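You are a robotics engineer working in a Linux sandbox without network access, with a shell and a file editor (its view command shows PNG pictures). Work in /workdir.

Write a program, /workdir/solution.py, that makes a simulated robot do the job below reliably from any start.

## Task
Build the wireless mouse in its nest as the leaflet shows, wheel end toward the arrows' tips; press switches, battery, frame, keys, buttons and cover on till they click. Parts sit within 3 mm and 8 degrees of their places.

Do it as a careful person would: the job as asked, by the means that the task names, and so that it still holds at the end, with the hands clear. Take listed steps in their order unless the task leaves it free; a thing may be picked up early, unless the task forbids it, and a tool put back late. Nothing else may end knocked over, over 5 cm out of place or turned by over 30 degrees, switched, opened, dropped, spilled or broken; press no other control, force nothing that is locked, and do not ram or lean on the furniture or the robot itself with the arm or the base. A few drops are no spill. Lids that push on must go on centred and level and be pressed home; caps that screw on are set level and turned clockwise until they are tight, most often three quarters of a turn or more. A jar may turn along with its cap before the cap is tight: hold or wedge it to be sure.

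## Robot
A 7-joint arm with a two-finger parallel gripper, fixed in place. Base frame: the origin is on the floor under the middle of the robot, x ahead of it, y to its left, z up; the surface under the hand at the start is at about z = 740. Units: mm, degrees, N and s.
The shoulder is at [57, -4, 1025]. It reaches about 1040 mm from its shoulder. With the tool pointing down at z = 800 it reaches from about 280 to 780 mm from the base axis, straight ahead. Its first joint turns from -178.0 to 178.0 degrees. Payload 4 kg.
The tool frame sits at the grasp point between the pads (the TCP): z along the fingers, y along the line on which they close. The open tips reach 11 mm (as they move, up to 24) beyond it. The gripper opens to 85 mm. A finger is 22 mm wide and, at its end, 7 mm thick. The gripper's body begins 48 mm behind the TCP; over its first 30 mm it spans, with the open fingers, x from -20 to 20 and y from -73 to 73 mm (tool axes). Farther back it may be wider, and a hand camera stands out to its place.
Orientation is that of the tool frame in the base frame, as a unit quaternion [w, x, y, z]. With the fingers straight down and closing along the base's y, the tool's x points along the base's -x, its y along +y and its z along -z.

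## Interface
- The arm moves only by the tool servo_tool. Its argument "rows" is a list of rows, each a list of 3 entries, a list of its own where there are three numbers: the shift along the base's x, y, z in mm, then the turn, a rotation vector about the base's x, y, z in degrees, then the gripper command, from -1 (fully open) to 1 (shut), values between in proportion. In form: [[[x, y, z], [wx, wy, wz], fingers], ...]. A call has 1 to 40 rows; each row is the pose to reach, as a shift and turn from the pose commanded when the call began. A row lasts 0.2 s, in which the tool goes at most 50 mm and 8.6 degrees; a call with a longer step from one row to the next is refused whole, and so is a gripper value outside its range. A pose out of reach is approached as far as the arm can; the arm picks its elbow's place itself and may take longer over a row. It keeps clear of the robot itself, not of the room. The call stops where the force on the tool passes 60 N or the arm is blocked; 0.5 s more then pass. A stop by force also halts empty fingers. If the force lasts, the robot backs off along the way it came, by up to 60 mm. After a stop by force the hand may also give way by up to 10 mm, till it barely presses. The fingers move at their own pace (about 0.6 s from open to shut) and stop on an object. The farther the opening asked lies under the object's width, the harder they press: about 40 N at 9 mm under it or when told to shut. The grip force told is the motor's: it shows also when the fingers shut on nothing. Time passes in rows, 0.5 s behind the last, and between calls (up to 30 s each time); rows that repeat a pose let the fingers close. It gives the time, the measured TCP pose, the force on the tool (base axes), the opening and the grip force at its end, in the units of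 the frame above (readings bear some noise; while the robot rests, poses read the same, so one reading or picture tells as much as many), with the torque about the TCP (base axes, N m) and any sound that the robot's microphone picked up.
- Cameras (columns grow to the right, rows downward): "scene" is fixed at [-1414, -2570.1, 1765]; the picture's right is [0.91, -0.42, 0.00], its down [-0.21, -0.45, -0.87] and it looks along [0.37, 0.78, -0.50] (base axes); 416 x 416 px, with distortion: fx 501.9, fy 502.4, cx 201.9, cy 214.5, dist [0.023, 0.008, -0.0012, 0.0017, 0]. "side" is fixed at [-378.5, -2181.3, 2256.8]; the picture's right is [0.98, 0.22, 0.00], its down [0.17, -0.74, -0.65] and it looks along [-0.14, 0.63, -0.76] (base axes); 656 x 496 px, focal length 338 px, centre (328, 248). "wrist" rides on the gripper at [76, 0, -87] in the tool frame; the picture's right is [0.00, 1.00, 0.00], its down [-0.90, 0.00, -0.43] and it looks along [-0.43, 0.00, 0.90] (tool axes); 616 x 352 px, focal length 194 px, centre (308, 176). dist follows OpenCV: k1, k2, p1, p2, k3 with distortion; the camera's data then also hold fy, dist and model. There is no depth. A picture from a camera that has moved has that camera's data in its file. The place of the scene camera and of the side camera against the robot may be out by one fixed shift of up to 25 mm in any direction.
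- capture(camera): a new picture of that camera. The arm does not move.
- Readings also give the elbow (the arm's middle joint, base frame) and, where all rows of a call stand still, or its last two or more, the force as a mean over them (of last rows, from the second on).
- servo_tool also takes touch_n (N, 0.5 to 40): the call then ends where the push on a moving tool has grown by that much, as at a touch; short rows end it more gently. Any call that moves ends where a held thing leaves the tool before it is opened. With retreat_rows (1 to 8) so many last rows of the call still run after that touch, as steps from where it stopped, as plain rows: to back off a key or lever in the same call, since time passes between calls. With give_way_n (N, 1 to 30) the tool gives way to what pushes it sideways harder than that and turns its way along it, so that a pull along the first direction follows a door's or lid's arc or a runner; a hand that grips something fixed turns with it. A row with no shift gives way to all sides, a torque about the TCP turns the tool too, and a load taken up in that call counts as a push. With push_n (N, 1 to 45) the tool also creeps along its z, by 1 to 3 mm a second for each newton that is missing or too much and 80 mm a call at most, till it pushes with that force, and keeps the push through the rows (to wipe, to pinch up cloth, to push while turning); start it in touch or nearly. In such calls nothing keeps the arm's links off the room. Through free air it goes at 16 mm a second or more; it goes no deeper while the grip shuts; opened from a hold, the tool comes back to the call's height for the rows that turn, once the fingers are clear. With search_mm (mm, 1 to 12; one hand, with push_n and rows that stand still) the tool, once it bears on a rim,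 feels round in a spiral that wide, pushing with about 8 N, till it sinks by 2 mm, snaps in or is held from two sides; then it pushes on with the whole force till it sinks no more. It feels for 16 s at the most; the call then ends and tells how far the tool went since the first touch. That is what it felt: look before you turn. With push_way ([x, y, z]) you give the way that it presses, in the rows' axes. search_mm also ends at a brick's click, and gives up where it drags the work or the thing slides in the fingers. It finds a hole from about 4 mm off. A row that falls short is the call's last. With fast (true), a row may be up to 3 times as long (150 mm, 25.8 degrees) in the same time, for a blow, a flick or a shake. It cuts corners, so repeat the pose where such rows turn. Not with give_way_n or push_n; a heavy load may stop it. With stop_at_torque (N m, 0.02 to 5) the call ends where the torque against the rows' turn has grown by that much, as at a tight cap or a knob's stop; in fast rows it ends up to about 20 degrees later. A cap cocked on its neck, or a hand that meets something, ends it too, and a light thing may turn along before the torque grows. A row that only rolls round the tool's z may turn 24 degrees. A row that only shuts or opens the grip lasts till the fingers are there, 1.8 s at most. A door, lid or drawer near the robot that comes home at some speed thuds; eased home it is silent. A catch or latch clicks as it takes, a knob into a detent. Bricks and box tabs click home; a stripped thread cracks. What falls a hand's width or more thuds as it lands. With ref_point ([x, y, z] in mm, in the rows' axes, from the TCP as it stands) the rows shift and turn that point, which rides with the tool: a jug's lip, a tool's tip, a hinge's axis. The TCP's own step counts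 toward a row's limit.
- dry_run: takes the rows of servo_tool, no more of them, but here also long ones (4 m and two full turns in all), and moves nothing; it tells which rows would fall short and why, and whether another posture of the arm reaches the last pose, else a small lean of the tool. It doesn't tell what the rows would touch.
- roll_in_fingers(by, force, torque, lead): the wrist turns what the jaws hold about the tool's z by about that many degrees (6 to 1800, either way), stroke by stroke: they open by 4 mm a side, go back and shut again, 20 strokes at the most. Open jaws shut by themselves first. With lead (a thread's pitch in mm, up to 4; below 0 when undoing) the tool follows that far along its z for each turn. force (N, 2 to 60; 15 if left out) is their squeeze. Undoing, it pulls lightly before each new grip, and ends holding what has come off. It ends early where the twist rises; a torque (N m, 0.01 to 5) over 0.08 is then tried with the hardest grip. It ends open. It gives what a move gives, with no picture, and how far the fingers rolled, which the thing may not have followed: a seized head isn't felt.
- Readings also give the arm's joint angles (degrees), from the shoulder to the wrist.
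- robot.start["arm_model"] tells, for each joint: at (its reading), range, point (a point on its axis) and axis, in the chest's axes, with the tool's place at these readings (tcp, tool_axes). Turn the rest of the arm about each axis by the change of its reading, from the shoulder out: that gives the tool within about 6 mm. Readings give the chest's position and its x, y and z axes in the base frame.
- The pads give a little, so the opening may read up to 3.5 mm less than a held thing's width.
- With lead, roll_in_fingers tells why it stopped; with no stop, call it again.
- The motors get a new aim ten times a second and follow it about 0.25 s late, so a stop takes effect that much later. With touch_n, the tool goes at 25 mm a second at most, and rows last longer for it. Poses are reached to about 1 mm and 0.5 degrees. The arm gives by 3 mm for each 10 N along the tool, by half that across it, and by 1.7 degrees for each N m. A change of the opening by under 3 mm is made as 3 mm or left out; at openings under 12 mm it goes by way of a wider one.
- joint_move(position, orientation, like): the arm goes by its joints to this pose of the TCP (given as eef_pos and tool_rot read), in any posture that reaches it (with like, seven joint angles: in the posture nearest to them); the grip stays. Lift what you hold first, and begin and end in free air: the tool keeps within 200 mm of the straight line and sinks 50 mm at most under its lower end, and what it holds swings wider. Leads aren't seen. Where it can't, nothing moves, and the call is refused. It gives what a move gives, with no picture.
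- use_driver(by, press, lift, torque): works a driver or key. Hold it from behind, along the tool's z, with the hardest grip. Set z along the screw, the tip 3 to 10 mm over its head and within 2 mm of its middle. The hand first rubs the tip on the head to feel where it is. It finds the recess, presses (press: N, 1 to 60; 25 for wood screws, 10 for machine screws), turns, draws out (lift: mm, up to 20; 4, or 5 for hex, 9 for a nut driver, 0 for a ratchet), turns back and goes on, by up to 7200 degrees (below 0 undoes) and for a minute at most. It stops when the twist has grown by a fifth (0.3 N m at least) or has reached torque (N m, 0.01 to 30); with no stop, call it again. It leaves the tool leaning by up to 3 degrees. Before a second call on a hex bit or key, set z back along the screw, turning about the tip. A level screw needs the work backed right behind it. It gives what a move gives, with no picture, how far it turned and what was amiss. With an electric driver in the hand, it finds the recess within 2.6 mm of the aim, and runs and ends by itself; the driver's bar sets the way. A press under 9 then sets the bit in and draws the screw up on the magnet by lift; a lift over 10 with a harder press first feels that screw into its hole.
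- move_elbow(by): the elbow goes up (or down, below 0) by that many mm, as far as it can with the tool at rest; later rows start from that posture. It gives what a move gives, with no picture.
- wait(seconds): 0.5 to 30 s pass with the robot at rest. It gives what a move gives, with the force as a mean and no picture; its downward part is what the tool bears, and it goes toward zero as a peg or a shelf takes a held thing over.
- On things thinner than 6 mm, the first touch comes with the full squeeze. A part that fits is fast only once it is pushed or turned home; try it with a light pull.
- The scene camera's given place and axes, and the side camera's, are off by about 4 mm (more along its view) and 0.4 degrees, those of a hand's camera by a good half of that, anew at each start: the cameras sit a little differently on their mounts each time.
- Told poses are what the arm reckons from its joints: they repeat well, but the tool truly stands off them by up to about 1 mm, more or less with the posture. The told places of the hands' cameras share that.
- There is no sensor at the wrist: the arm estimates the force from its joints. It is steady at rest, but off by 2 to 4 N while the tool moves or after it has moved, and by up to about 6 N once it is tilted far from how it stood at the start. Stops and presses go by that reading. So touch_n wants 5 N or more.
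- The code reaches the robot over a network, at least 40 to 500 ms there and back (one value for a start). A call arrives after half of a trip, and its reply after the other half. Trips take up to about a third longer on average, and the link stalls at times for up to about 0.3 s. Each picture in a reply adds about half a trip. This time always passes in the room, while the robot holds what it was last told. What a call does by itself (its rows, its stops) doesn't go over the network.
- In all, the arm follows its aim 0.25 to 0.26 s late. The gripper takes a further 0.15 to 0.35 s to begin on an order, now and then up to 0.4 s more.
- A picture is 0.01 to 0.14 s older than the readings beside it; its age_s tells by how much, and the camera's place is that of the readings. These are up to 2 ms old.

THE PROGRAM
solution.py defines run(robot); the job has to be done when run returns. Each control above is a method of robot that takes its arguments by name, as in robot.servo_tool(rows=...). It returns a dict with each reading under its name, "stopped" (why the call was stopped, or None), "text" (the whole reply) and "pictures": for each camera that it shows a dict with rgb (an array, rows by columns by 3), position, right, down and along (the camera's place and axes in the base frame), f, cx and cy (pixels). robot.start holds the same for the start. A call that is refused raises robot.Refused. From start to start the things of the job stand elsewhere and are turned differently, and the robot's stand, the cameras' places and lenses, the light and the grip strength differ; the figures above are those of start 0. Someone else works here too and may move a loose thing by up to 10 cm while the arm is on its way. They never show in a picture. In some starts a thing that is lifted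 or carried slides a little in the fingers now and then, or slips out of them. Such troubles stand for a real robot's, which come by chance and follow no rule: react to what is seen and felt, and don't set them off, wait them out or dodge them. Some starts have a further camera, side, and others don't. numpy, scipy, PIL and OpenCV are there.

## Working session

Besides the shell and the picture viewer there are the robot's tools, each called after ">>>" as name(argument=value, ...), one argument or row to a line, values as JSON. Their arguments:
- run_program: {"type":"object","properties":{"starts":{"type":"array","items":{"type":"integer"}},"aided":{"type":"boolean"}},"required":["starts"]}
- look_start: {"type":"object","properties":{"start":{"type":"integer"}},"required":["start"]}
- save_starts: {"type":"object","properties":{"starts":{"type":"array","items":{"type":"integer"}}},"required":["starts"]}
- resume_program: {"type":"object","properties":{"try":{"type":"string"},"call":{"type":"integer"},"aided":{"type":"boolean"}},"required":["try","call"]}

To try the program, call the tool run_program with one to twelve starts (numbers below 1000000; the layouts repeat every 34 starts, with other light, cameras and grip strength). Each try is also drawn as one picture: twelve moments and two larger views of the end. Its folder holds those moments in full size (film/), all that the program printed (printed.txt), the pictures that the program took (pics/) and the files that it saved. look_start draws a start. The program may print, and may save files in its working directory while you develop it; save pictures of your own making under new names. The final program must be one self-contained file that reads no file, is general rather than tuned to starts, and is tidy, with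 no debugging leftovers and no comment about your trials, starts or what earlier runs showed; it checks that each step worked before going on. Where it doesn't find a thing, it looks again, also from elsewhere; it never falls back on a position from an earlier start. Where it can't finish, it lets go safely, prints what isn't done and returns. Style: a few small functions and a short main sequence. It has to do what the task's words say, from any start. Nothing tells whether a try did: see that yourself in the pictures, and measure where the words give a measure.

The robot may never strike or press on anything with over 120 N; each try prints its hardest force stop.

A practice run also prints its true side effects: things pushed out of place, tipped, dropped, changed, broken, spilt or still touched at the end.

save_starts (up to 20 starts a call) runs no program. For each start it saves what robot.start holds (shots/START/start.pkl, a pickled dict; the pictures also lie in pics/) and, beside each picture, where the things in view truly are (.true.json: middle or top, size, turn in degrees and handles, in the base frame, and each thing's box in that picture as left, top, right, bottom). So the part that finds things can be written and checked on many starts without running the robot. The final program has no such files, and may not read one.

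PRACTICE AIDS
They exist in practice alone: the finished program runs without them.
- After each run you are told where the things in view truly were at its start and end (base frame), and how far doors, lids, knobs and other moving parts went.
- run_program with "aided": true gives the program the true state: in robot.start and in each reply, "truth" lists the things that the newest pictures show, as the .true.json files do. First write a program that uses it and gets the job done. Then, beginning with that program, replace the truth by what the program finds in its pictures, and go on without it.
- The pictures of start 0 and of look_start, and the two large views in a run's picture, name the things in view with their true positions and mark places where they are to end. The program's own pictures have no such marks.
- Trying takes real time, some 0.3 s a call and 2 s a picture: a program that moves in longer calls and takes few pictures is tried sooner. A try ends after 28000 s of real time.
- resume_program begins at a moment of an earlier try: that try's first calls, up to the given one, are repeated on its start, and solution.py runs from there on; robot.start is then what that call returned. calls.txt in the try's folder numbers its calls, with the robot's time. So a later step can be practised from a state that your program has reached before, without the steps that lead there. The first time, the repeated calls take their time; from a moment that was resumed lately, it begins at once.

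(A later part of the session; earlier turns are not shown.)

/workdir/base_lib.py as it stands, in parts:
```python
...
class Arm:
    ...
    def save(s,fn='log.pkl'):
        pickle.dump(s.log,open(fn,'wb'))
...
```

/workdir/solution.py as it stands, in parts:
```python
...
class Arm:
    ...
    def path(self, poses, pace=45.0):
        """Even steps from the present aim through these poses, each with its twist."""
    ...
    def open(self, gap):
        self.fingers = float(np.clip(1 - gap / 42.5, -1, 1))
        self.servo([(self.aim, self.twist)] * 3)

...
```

View /workdir/v/seq_a.png

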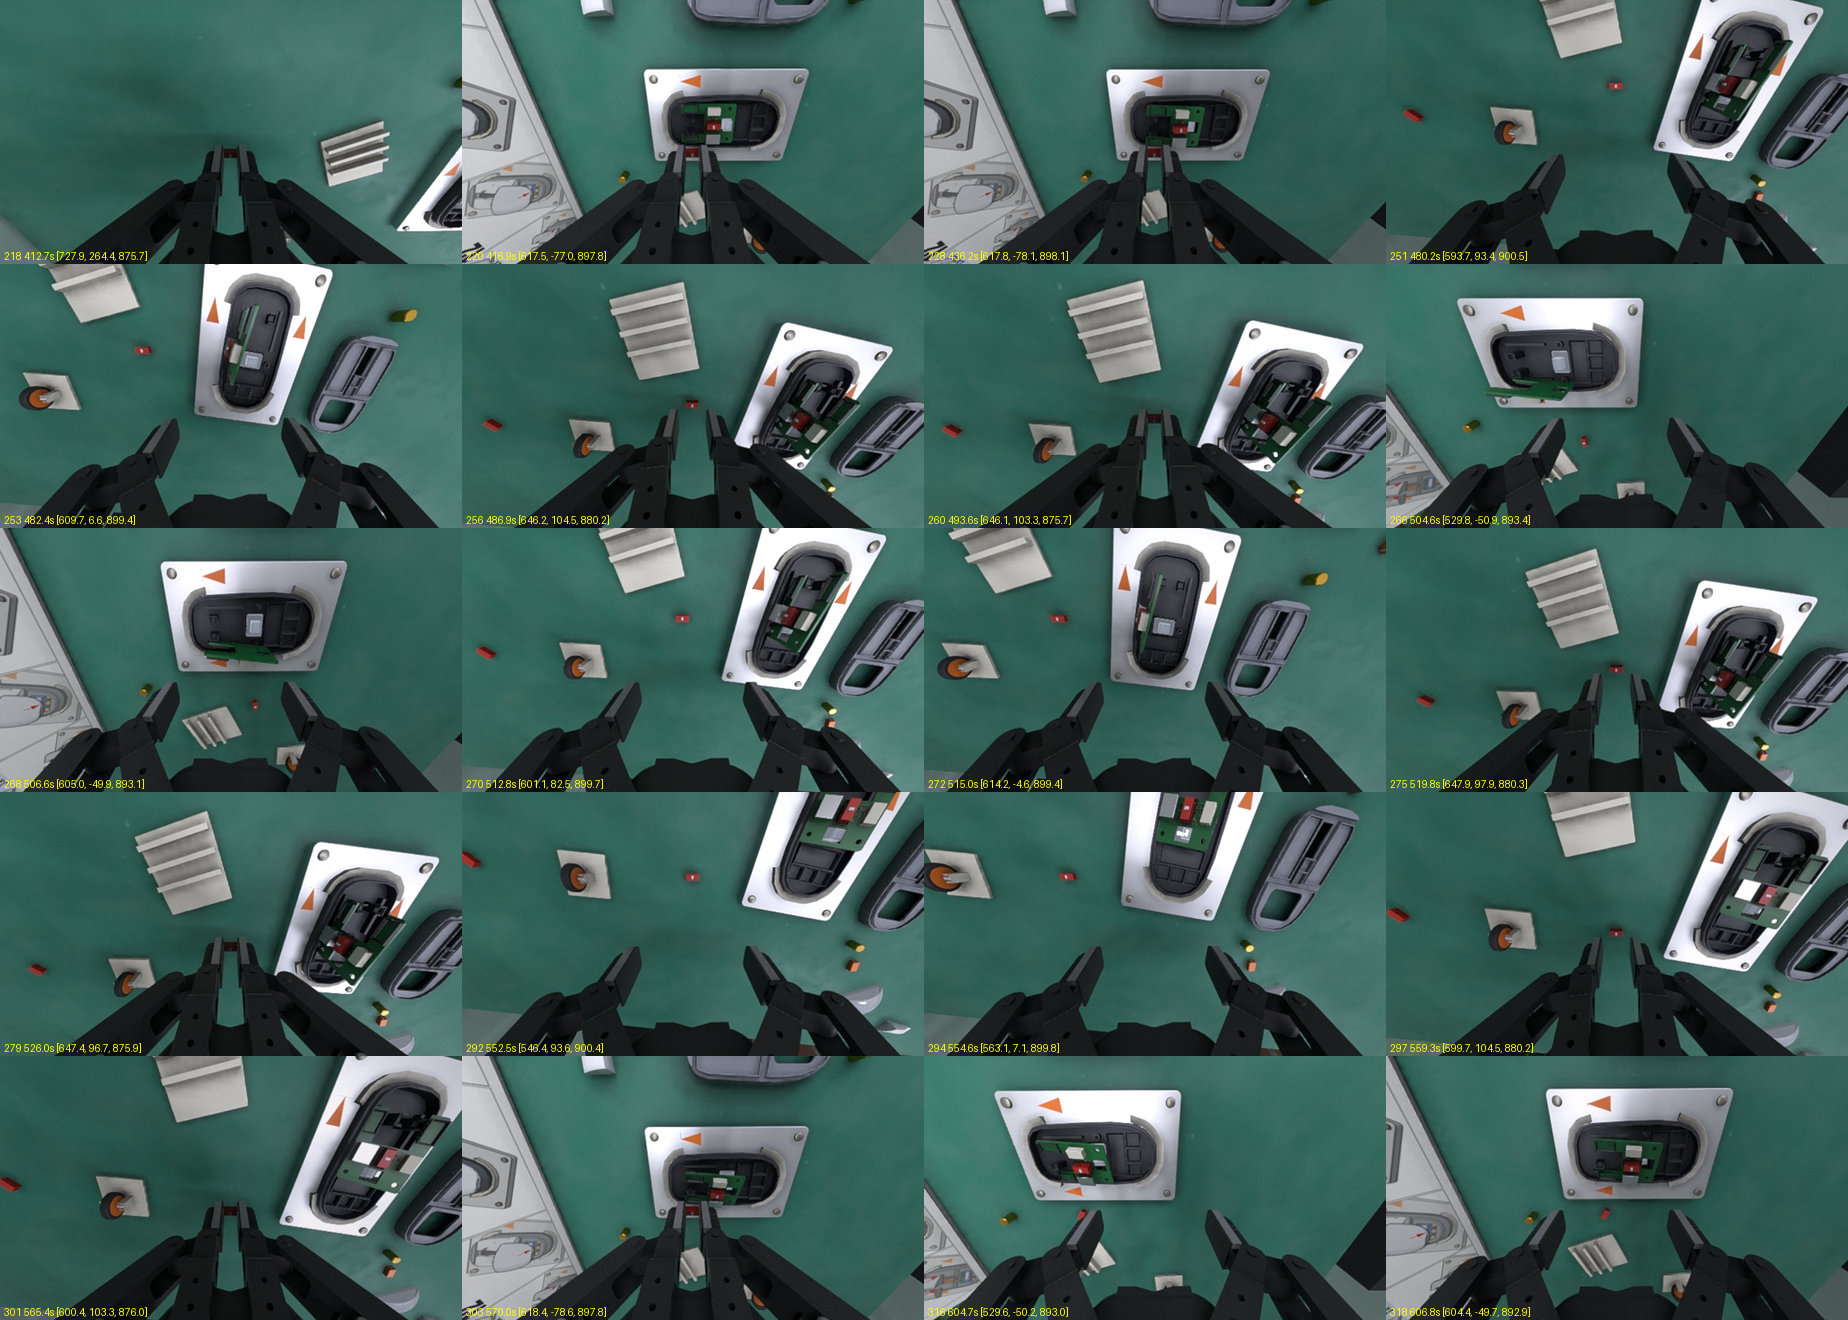

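View /workdir/v/seq_b.png

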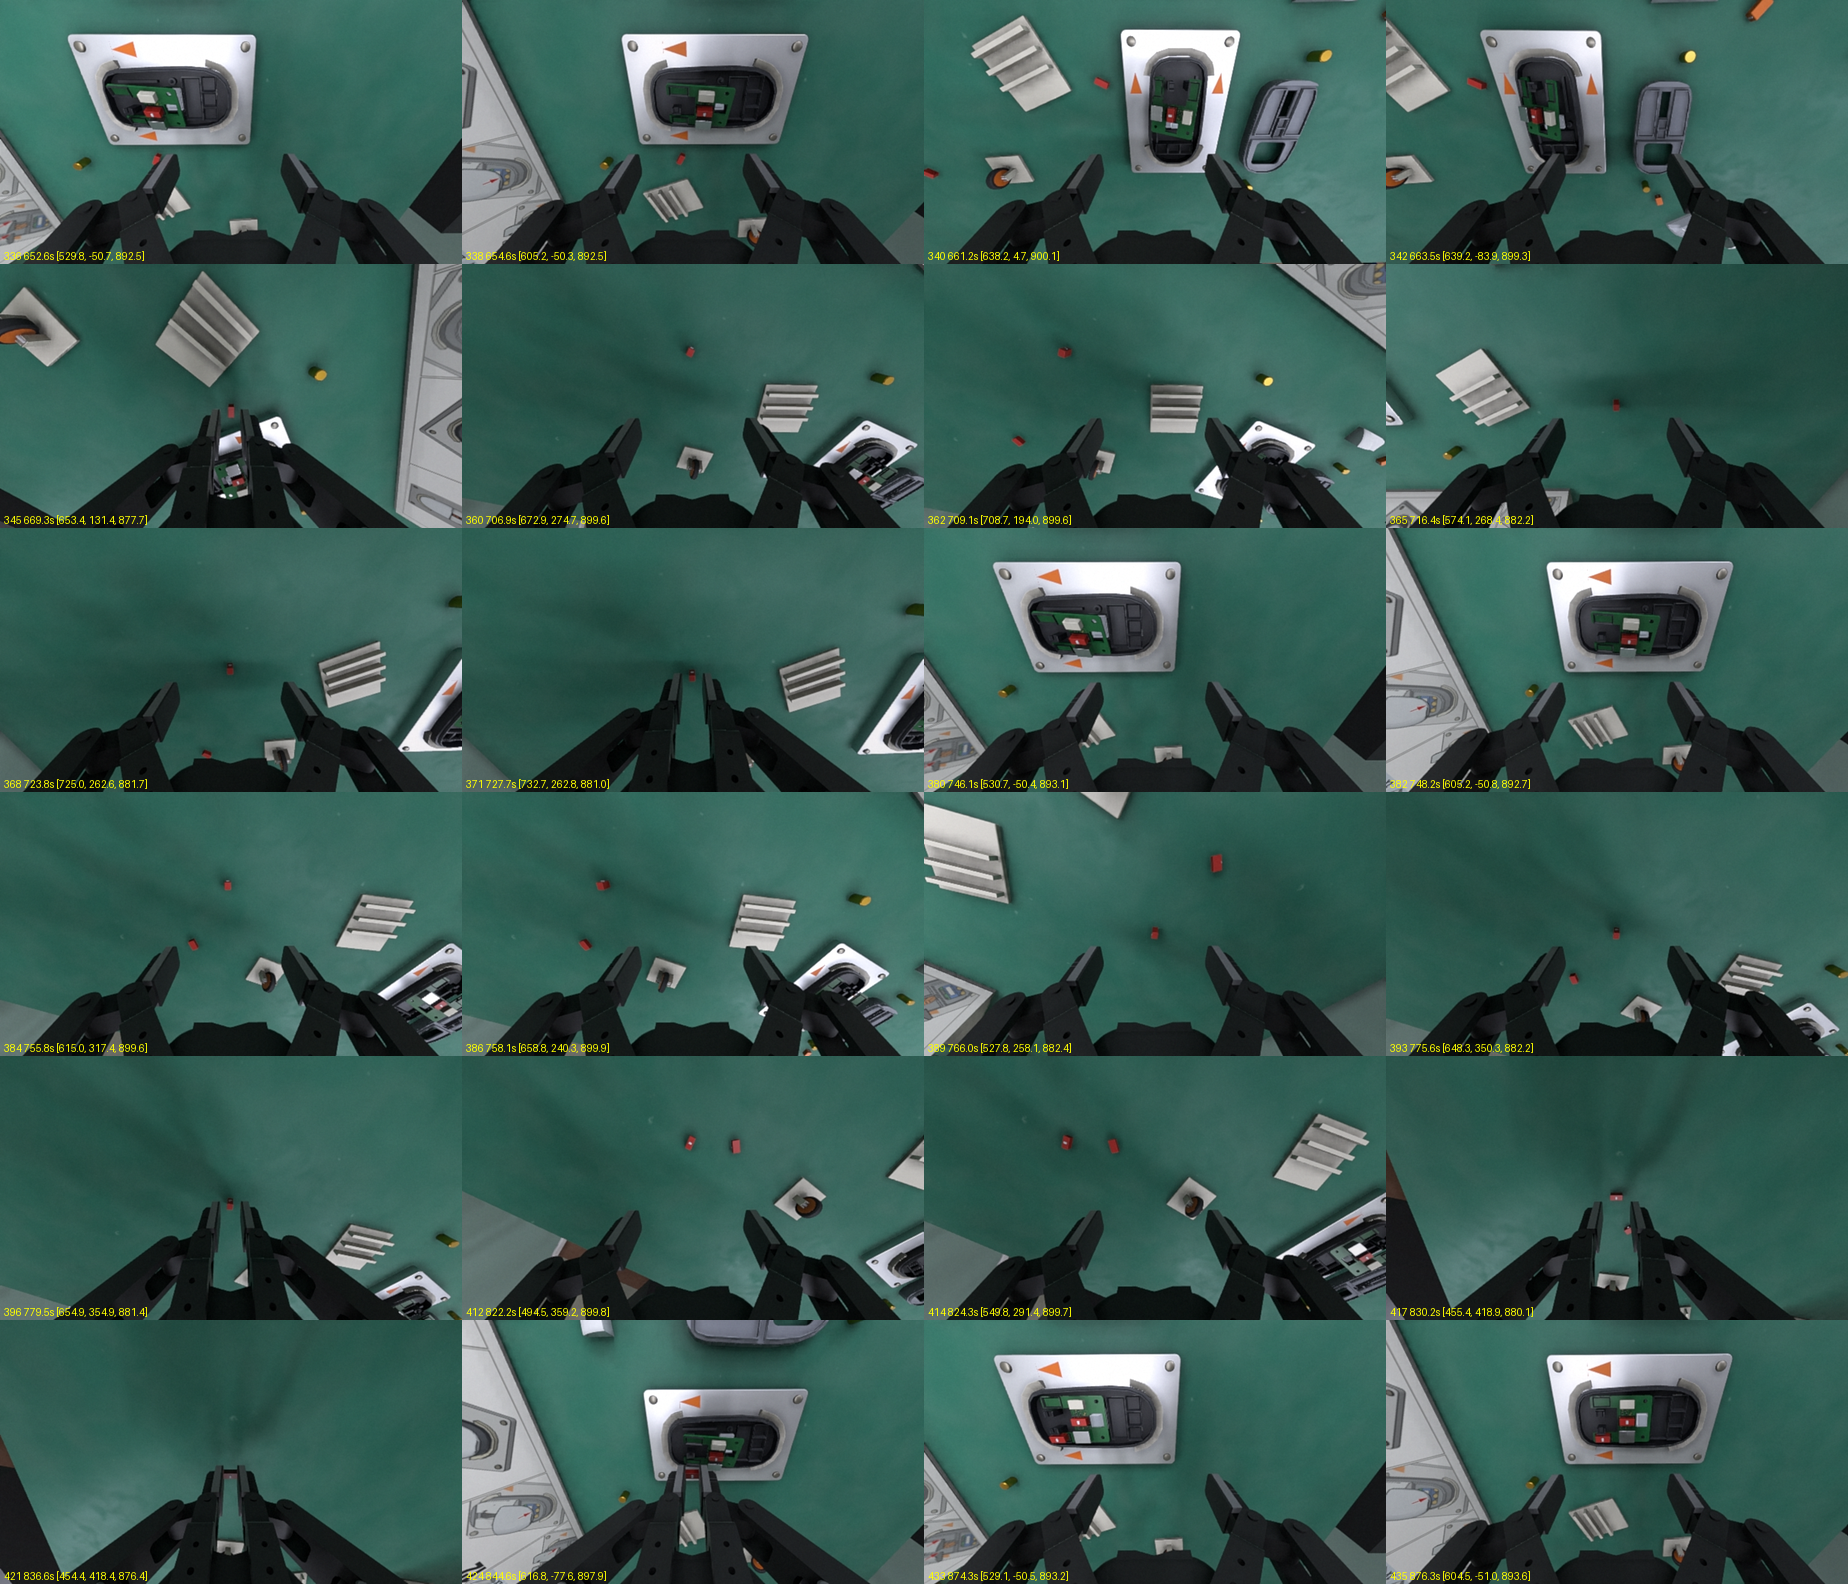

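```bash
cd /workdir && python - <<'F'
import glob,json,os
from PIL import Image, ImageDraw
d='runs/055_start244'
caps=[l.split() for l in open(d+'/calls.txt') if 'capture' in l]
ps=sorted(glob.glob(d+'/pics/*_wrist.png'),key=lambda p:int(os.path.basename(p).split('_')[0]))[1:]
D={int(c[0]):p for c,p in zip(caps,ps)}
ks=[k for k in D if 170<k<230]
print([(k,[c[1] for c in caps if int(c[0])==k][0]) for k in ks])
sel=[k for k in ks if k>=183][:2]+[k for k in ks if k>=210]
M=Image.new('RGB',(1800,1200))
for i,k in enumerate([ks[-1-j] for j in range(3,-1,-1)]+[k for k in ks if k<190][-2:]):
    im=Image.open(D[k]).convert('RGB').crop((248,110,368,230)).resize((600,600),Image.LANCZOS)
    ImageDraw.Draw(im).text((4,4),str(k),fill='yellow')
    M.paste(im,(600*(i%3),600*(i//3)))
M.save('v/z.png')
F
sed -n 212,252p runs/055_start244/calls.txt; sed -n 502,662p solution.py
```

```text
[(175, '325.1'), (177, '327.0'), (185, '344.2'), (187, '346.2'), (189, '351.0'), (191, '356.2'), (194, '360.0'), (209, '399.8'), (211, '402.0'), (214, '406.5'), (218, '412.7'), (220, '416.9'), (228, '436.2')]
212 404.2 s servo_tool
213 406.4 s servo_tool
214 406.5 s capture
215 409.4 s servo_tool
216 411.0 s servo_tool
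217 412.6 s servo_tool
218 412.7 s capture
219 416.8 s servo_tool
220 416.9 s capture
221 418.8 s servo_tool
222 420.0 s servo_tool
223 421.2 s servo_tool
224 423.2 s servo_tool
225 433.1 s servo_tool
226 434.6 s servo_tool
227 436.2 s servo_tool
228 436.2 s capture
229 438.2 s servo_tool
230 439.4 s servo_tool
231 440.6 s servo_tool
232 441.7 s servo_tool
233 442.9 s servo_tool
234 444.1 s servo_tool
235 445.3 s servo_tool
236 446.5 s servo_tool
237 447.7 s servo_tool
238 448.9 s servo_tool
239 451.0 s servo_tool
240 461.2 s servo_tool
241 462.0 s joint_move
242 463.4 s servo_tool
243 465.0 s servo_tool
244 469.2 s servo_tool
245 471.4 s servo_tool
246 473.5 s servo_tool
247 475.1 s servo_tool
248 476.5 s servo_tool
249 478.3 s servo_tool
250 480.1 s servo_tool
251 480.2 s capture
252 482.3 s servo_tool
class Arm:
    """Moves the tool by way of (radius, bearing, height, twist, lean) about the first joint, and takes pictures."""

    def __init__(self, robot):
        self.robot, self.reading = robot, robot.start
        model = robot.start["arm_model"]
        joints = np.array(model["point"]) + robot.start["chest position"]
        self.shoulder = np.r_[joints[0, :2], joints[1, 2]]
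        self.span = np.linalg.norm(joints[3] - joints[1]) + np.linalg.norm(joints[5] - joints[3])
        self.hand_length = np.linalg.norm(np.subtract(model["tcp"], model["point"][5]))
        self.aim, self.twist, self.fingers = self.tool, 0.0, -1.0
        self.mount, self.offsets = MOUNT, []
        self.clicks = 0                         # catches heard to snap in, less those heard to pop out
        self.part, self.held = None, None       # what the fingers hold, and its pose in the tool frame

    @property
    def tool(self):
        return told_pose(self.reading)

    @property
    def gap(self):
        return self.reading["finger_gap"]

    def polar(self, pose):
        out = pose[:2, 3] - self.shoulder[:2]
        heading = bearing([-pose[1, 1], pose[0, 1]])
        lean = rotvec(turn(x=180) @ turn(z=-heading) @ pose)
        return np.array([np.linalg.norm(out), bearing(out), pose[2, 3], wrap(heading - bearing(out)), *lean])

    def unpolar(self, radius, angle, z, twist=0.0, *lean):
        return at(*self.shoulder[:2], 0, angle) @ at(radius, 0, z, twist) @ turn(x=180) @ turn(*lean)

    def reaches(self, pose):
        wrist, out = apply(pose, [0, 0, -self.hand_length]) - self.shoulder, pose[:2, 3] - self.shoulder[:2]
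        return wrist[:2] @ out > 250 * np.linalg.norm(out) and 290 < np.linalg.norm(wrist) < self.span - 12

    def path(self, poses, pace=45.0):
        """Even steps from the present aim through these poses, each with its twist."""
        here, steps = self.polar(self.aim), []
        here[3] = self.twist + wrap(here[3] - self.twist)
        for pose in poses:
            there = self.polar(pose)
            if abs(wrap(there[3] - here[3])) < 15:
                there[3] = here[3] + wrap(there[3] - here[3])
            change = there - here
            length = np.linalg.norm([change[0], np.radians(change[1]) * max(here[0], there[0]), change[2]])
            count = int(max(length / pace, np.hypot(change[1] + change[3], np.linalg.norm(change[4:])) / 7.5)) + 1
            steps += [(self.unpolar(*point), point[3]) for point in np.linspace(here, there, count + 1)[1:]]
            here = there
        return steps

    def take_note(self, reading):
        """Keeps a call's reading; tells why the call stopped, if it did."""
        self.reading = reading
        heard = str(reading.get("heard"))
        self.clicks += heard.count("snap") - heard.count("pop")
        if reading["stopped"]:
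            self.aim = self.tool
        if self.part and ("left the tool" in str(reading["stopped"]) or self.gap < 2):
            self.part = self.held = None
            raise Slip("it slipped out of the fingers")
        return reading["stopped"]

    def servo(self, steps, **options):
        """One call along these steps; tells why it stopped, if it did."""
        rows = [[(pose - self.aim)[:3, 3].tolist(), rotvec(pose @ inv(self.aim)).tolist(), self.fingers] for pose, _ in steps]
        try:
            reading = self.robot.servo_tool(rows=rows, **options)
        except self.robot.Refused as refusal:
            raise Trouble(refusal) from None
        self.aim, self.twist = steps[-1]
        stopped = self.take_note(reading)
        miss = np.r_[(self.tool - self.aim)[:3, 3], rotvec(self.tool @ inv(self.aim))]
        if np.linalg.norm(miss) < 3:
            self.aim = nudged(self.aim, 0.25 * miss)
        return stopped

    def go(self, *poses, pace=45.0):
        """Moves through free air and comes to rest."""
        for way in (poses, poses[-1:]):
            steps = self.path(way, pace)
            for first in range(0, len(steps), 20):
                some = steps[first:first + 20]
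                if self.servo(some + some[-1:] * 2):
                    raise Trouble(self.reading["stopped"])
            if np.linalg.norm((self.tool - poses[-1])[:3, 3]) < 3.5:
                return
            self.aim = self.tool
        raise Trouble("the arm fell short")

    def feel(self, pose, force, pace=1.0):
        """Moves slowly toward the pose; tells whether it met something on the way."""
        pace = max(pace, np.linalg.norm((pose - self.aim)[:3, 3]) / 36)
        steps = self.path([pose], pace)
        return bool(self.servo(steps + steps[-1:] * 2, touch_n=force))

    def land(self, pose):
        """Comes to rest right on the pose: the joints stick, so it may take a few approaches."""
        for _ in range(5):
            self.go(pose, pace=6)
            if apart(self.tool, pose) < 0.35:
                break
            self.go(raised(pose, 4))

    def open(self, gap):
        self.fingers = float(np.clip(1 - gap / 42.5, -1, 1))
        self.servo([(self.aim, self.twist)] * 3)

    def by_joints(self, pose, like):
        """Goes to the pose in the posture nearest to these joint angles; tells whether there was a way."""
        orientation = np.roll(Rotation.from_matrix(pose[:3, :3]).as_quat(), 1).tolist()
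        try:
            reading = self.robot.joint_move(position=pose[:3, 3].tolist(), orientation=orientation, like=like)
        except self.robot.Refused:
            return False
        self.aim = told_pose(reading)
        if self.take_note(reading):
            raise Trouble(reading["stopped"])
        return True

    def relax(self):
        """Makes the place where the tool is its aim."""
        self.aim = self.tool
        if not self.reading["stopped"]:
            self.by_joints(self.tool, self.reading["joint angles"])

    def swing(self, pose):
        """Goes to a pose well over the table by the joints, ending with the elbow up and the wrist unrolled."""
        _, angle, _, twist, _, lean, _ = self.polar(pose)
        for _ in range(3):
            if self.by_joints(pose, [angle, 35, 0, 105, 0, 45 - 1.9 * lean, twist]):
                self.twist = twist
                return
            self.go(raised(self.aim, 45))
        self.go(pose)

    def unwind(self, height):
        """With the fingers upright: rolls a flipped wrist back, high over the table, or raises a sunken elbow."""
        joints, (_, angle, z, twist, _, lean, _) = self.reading["joint angles"], self.polar(self.aim)
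        if abs(lean) < 20 and abs(joints[4]) > 100:
            self.go(raised(self.aim, max(0, height - 120 - z)), self.unpolar(430, angle, height, twist))
            self.swing(self.unpolar(430, angle, height))
        elif abs(lean) < 20 and abs(joints[2]) > 45:
            self.take_note(self.robot.move_elbow(by=300))

    def view(self, picture=None):
        """A new view. The camera's told pose is finer than the tool's, but has an offset of its own."""
        picture = picture or self.robot.capture(camera="wrist")["pictures"]["wrist"]
        tool = told_camera(picture) @ inv(MOUNT)
        self.offsets.append((tool - self.tool)[:3, 3])
        held = apply(self.held, self.part.shape.corners) if self.part else None
        return View(picture, shift(*-np.median(self.offsets, 0)) @ tool, self.mount, self.gap, held)


# ---------------------------------------------------------------- the bench

CELL = 4
CELLS = np.stack(np.meshgrid(np.arange(-100, 1200, CELL), np.arange(-1000, 1100, CELL), indexing="ij"), -1)
BERTH = 35      # how far the hand keeps from tall things wherever it can
```

View /workdir/v/z.png

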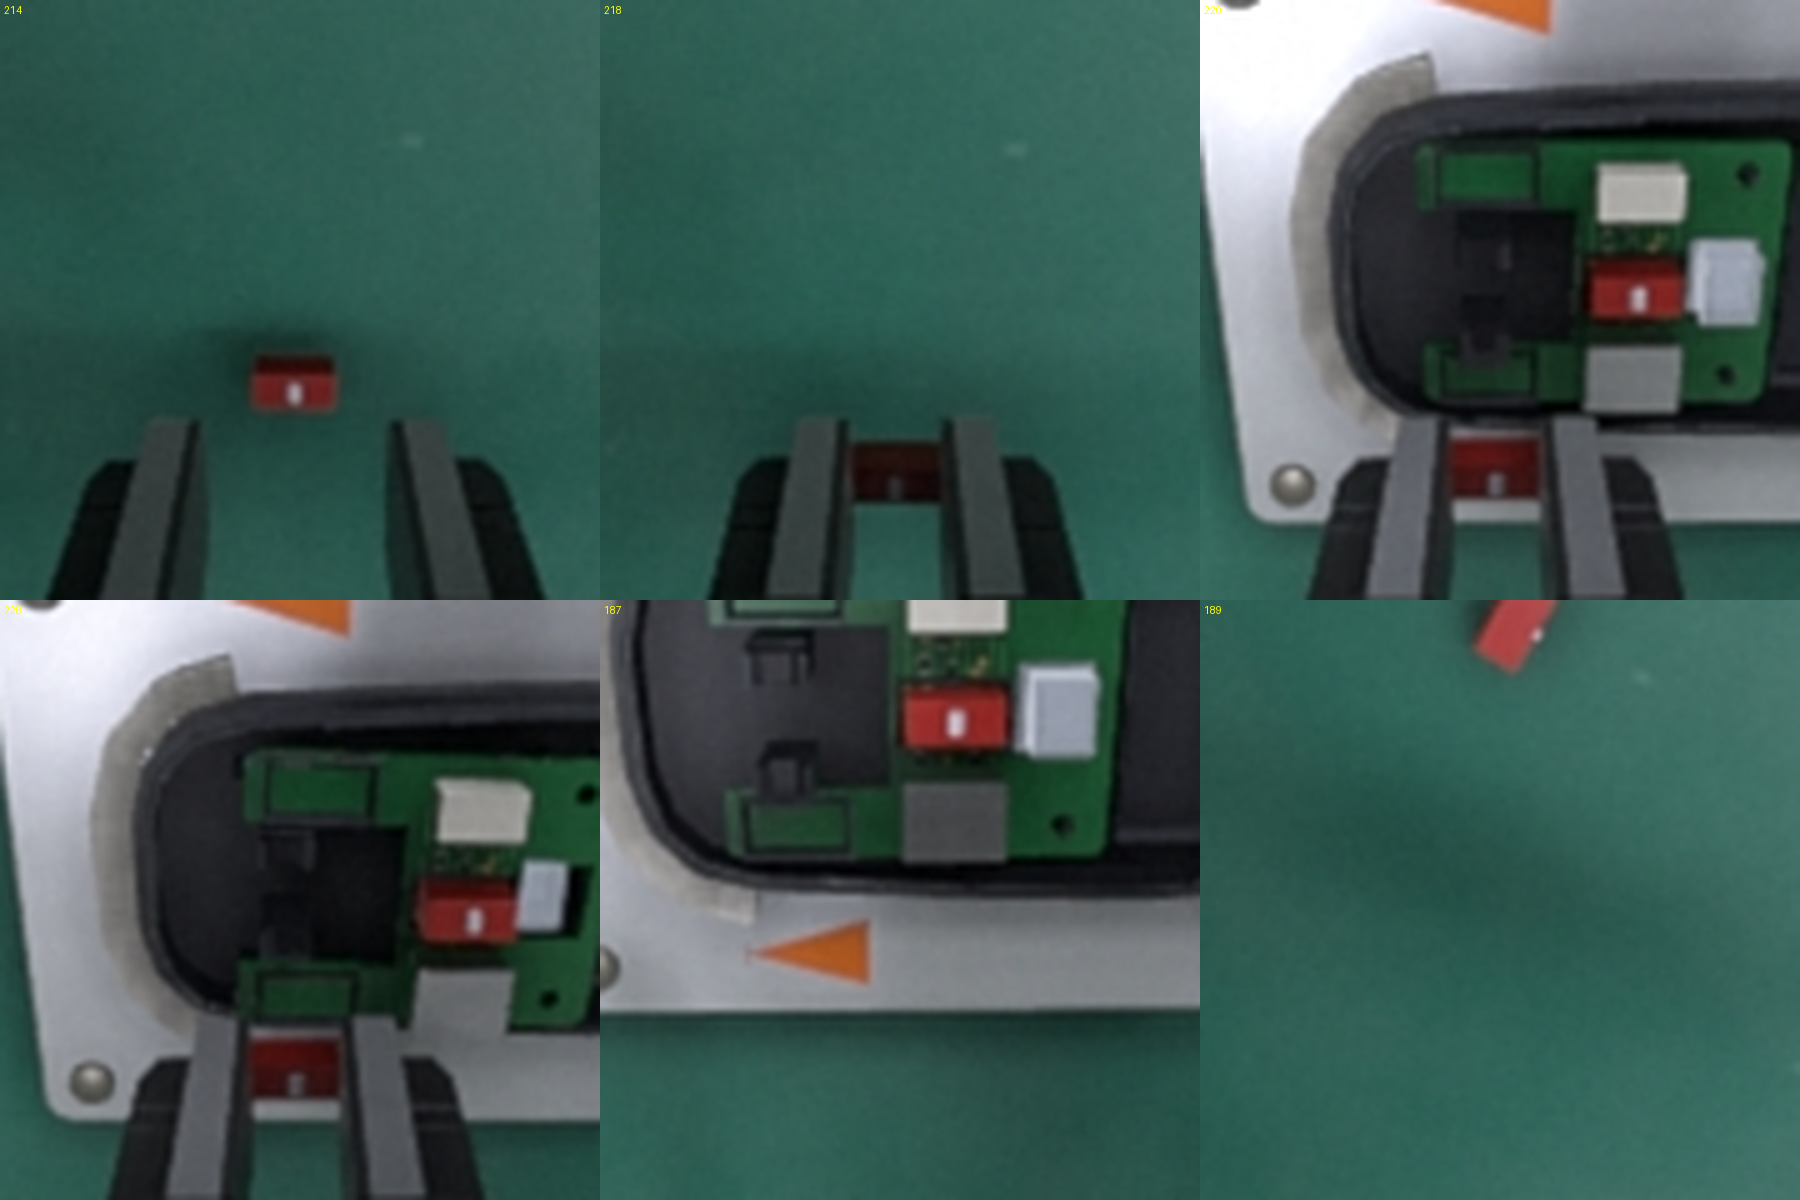

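```bash
cd /workdir && cat mk.sh; ls src; cat src/dev.py; cat fin.py
```

```text
#!/bin/bash
# R="016_start5,160" X="DROP={3:1}" ./mk.sh [extra.py] : R resumes from a checkpoint, X = extra statement
cd /workdir; cat src/[a-k]_*.py $@ src/dev.py > solution.py
[ -n "$R" ] && echo "RESUME = ('${R%,*}', ${R#*,})" >> solution.py
[ -n "$X" ] && echo "$X" >> solution.py
python -c "import solution"
a_geo.py
b_shapes.py
c_view.py
d_parts.py
dev.py
e_arm.py
f_bench.py
g_handle.py
h_fit.py
x_btn.py
x_dyn.py
x_far.py
x_flip.py
x_grip.py
x_plate.py
x_probe.py
x_search.py
x_skew.py
x_survey.py
x_top.py
x_unw.py
z_main.txt


# ---- development wrapper
import pickle as _pk, builtins as _b, traceback as _tb
_out = None
def log(*x):
    global _out
    if _out is None: _out = open('out.txt', 'w')
    _out.write(' '.join(str(np.round(v, 2)) if isinstance(v, (float, np.ndarray, np.floating)) else str(v) for v in x) + '\n'); _out.flush()
np.set_printoptions(suppress=True, precision=2, linewidth=200)
RESUME = None
LAST = 99
DROP = {}
def sabotage(bench, step):
    k = STEPS.index(step); arm = bench.arm
    if DROP.get(k):
        DROP[k] -= 1
        rng = np.random.default_rng(int(arm.reading['clock'] * 10))
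        goal = bench.nest @ shift(rng.uniform(-28, 28), rng.uniform(-50, 50), 42 + rng.uniform(0, 10)) @ turn(z=rng.uniform(-60, 60)) @ inv(arm.held)
        if rng.uniform() < 0.5: goal = raised(bench.nest @ step.place @ inv(arm.held), max(step.entry, 10) + 14 - rng.uniform(0, 10))
        bench.travel(goal); let_go(arm, arm.gap + 15); arm.servo([(arm.aim, arm.twist)] * 3)
        raise Slip('DROPPED')
class Rec:
    def __init__(s, r):
        s._r = r; s.start = r.start; s.Refused = r.Refused; s.n = 0; s.f = open('rec.pkl', 'wb'); s.truth = r.start.get('truth')
        _pk.dump(('start', {}, s.start), s.f)
    def __getattr__(s, name):
        def call(**kw):
            out = getattr(s._r, name)(**kw); s.n += 1
            if out.get('truth') is not None: s.truth = out['truth']
            _pk.dump((name, kw, out), s.f); s.f.flush()
            return out
        return call
def checkpoint(bench, k):
    a = {n: v for n, v in vars(bench.arm).items() if n != 'robot'}
    b = {n: v for n, v in vars(bench).items() if n != 'arm'}
    b['fitted'] = None; b['left'] = [(p.name, l) for p, l in bench.left]
    b['reference'] = [{n: (v.astype(np.float16) if n in ('rgb', 'colour') else v) for n, v in vars(r).items() if n in ('rgb', 'colour', 'focal', 'centre', 'size', 'tool', 'camera')} for r in bench.reference]
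    _pk.dump((k, a, b), open('ck_%d.pkl' % REC.n, 'wb'))
def resumed():
    k, a, b = _pk.load(open('/workdir/runs/%s/ck_%d.pkl' % RESUME, 'rb'))
    REC.n = RESUME[1]
    for _ in range(REC.n): _pk.dump(('skip', {}, {}), REC.f)
    arm = Arm.__new__(Arm); vars(arm).update(a); arm.robot = REC; arm.clicks = sum(s.press is not None for s in STEPS[:k])
    bench = Bench(arm); vars(bench).update(b)
    bench.fitted = STEPS[:k]
    if isinstance(b['reference'], list):
        bench.reference = [View.__new__(View) for _ in range(2)]
        for r, o in zip(bench.reference, b['reference']): vars(r).update(o); r.rgb = r.rgb.astype(np.float32); r.colour = r.colour.astype(np.float32)
    else: bench.remember(bench.overview())
    bench.left = [l for l in bench.left if isinstance(l, tuple)]; bench.left = [(PARTS[[p.name for p in PARTS].index(n)], l) for n, l in bench.left]
    log('####'); build(bench, k)
_run = run
def run(robot):
    global REC
    REC = Rec(robot)
    try: resumed() if RESUME else _run(REC)
    except (Exception, SystemExit): log(_tb.format_exc()); print(_tb.format_exc()[-150:])
_NM={'bottom':'mouse bottom','lens':'sensor lens','board':'mouse board','switch':'micro switch','wheel':'scroll wheel','weight':'brass weight','battery':'battery pack','frame':'mouse frame','key':'speed key','left button':'left mouse button','right button':'right mouse button','cover':'palm cover'}
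def truth(part, pose):
    c = apply(pose, (part.shape.corners.min(0) + part.shape.corners.max(0)) / 2)
    T = [t for t in (REC.truth or []) if t['name'] == _NM[part.name]]
    if not T: return 'T-'
    t = min(T, key=lambda t: np.linalg.norm(c - t['centre']))
    return 'T%s y%.0f t%s z%s' % (np.round(c - t['centre'], 1), wrap(bearing(pose[:, 1]) - 90 - t['yaw']), t['tilt'], t['foot_top_z'])
def extra(r):
    known = ('stopped', 'text', 'clock', 'eef_pos', 'tool_rot', 'wrist_force', 'moment', 'finger_gap', 'grasp_force', 'joint angles', 'elbow', "joints allow a turn about the tool's z of", 'chest position', 'chest axes', 'truth', 'pictures')
    return [(k, v) for k, v in r.items() if k not in known and not k.startswith(('stopped in', 'mean force', 'stops so'))] + [l for l in r['text'].split('\n') if l.split(':')[0] not in r]
# builds the tidy final program from src/ -> final.py
import ast, glob, re, sys
s = ''.join(open(f).read() for f in sorted(glob.glob('/workdir/src/[a-k]_*.py')))
def dev(n):
    if isinstance(n, ast.Expr) and isinstance(n.value, ast.Call) and getattr(n.value.func, 'id', '') in ('log', 'sabotage', 'checkpoint'): return True
    return isinstance(n, ast.If) and not n.orelse and all(map(dev, n.body))
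kill = set()
for n in ast.walk(ast.parse(s)):
    if isinstance(n, ast.stmt) and dev(n): kill |= set(range(n.lineno, n.end_lineno + 1))
s = '\n'.join(l.rstrip() for i, l in enumerate(s.split('\n'), 1) if i not in kill)
s = s[:s.index('def build(bench')] + open('/workdir/src/z_main.txt').read()
open('/workdir/final.py', 'w').write(s)
for i, l in enumerate(s.split('\n'), 1):
    if len(l) > 130 or re.search(r'\b(log|truth|REC|LAST|extra)\b', l): print(i, len(l), l)
print(len(s.split('\n')), 'lines')
```

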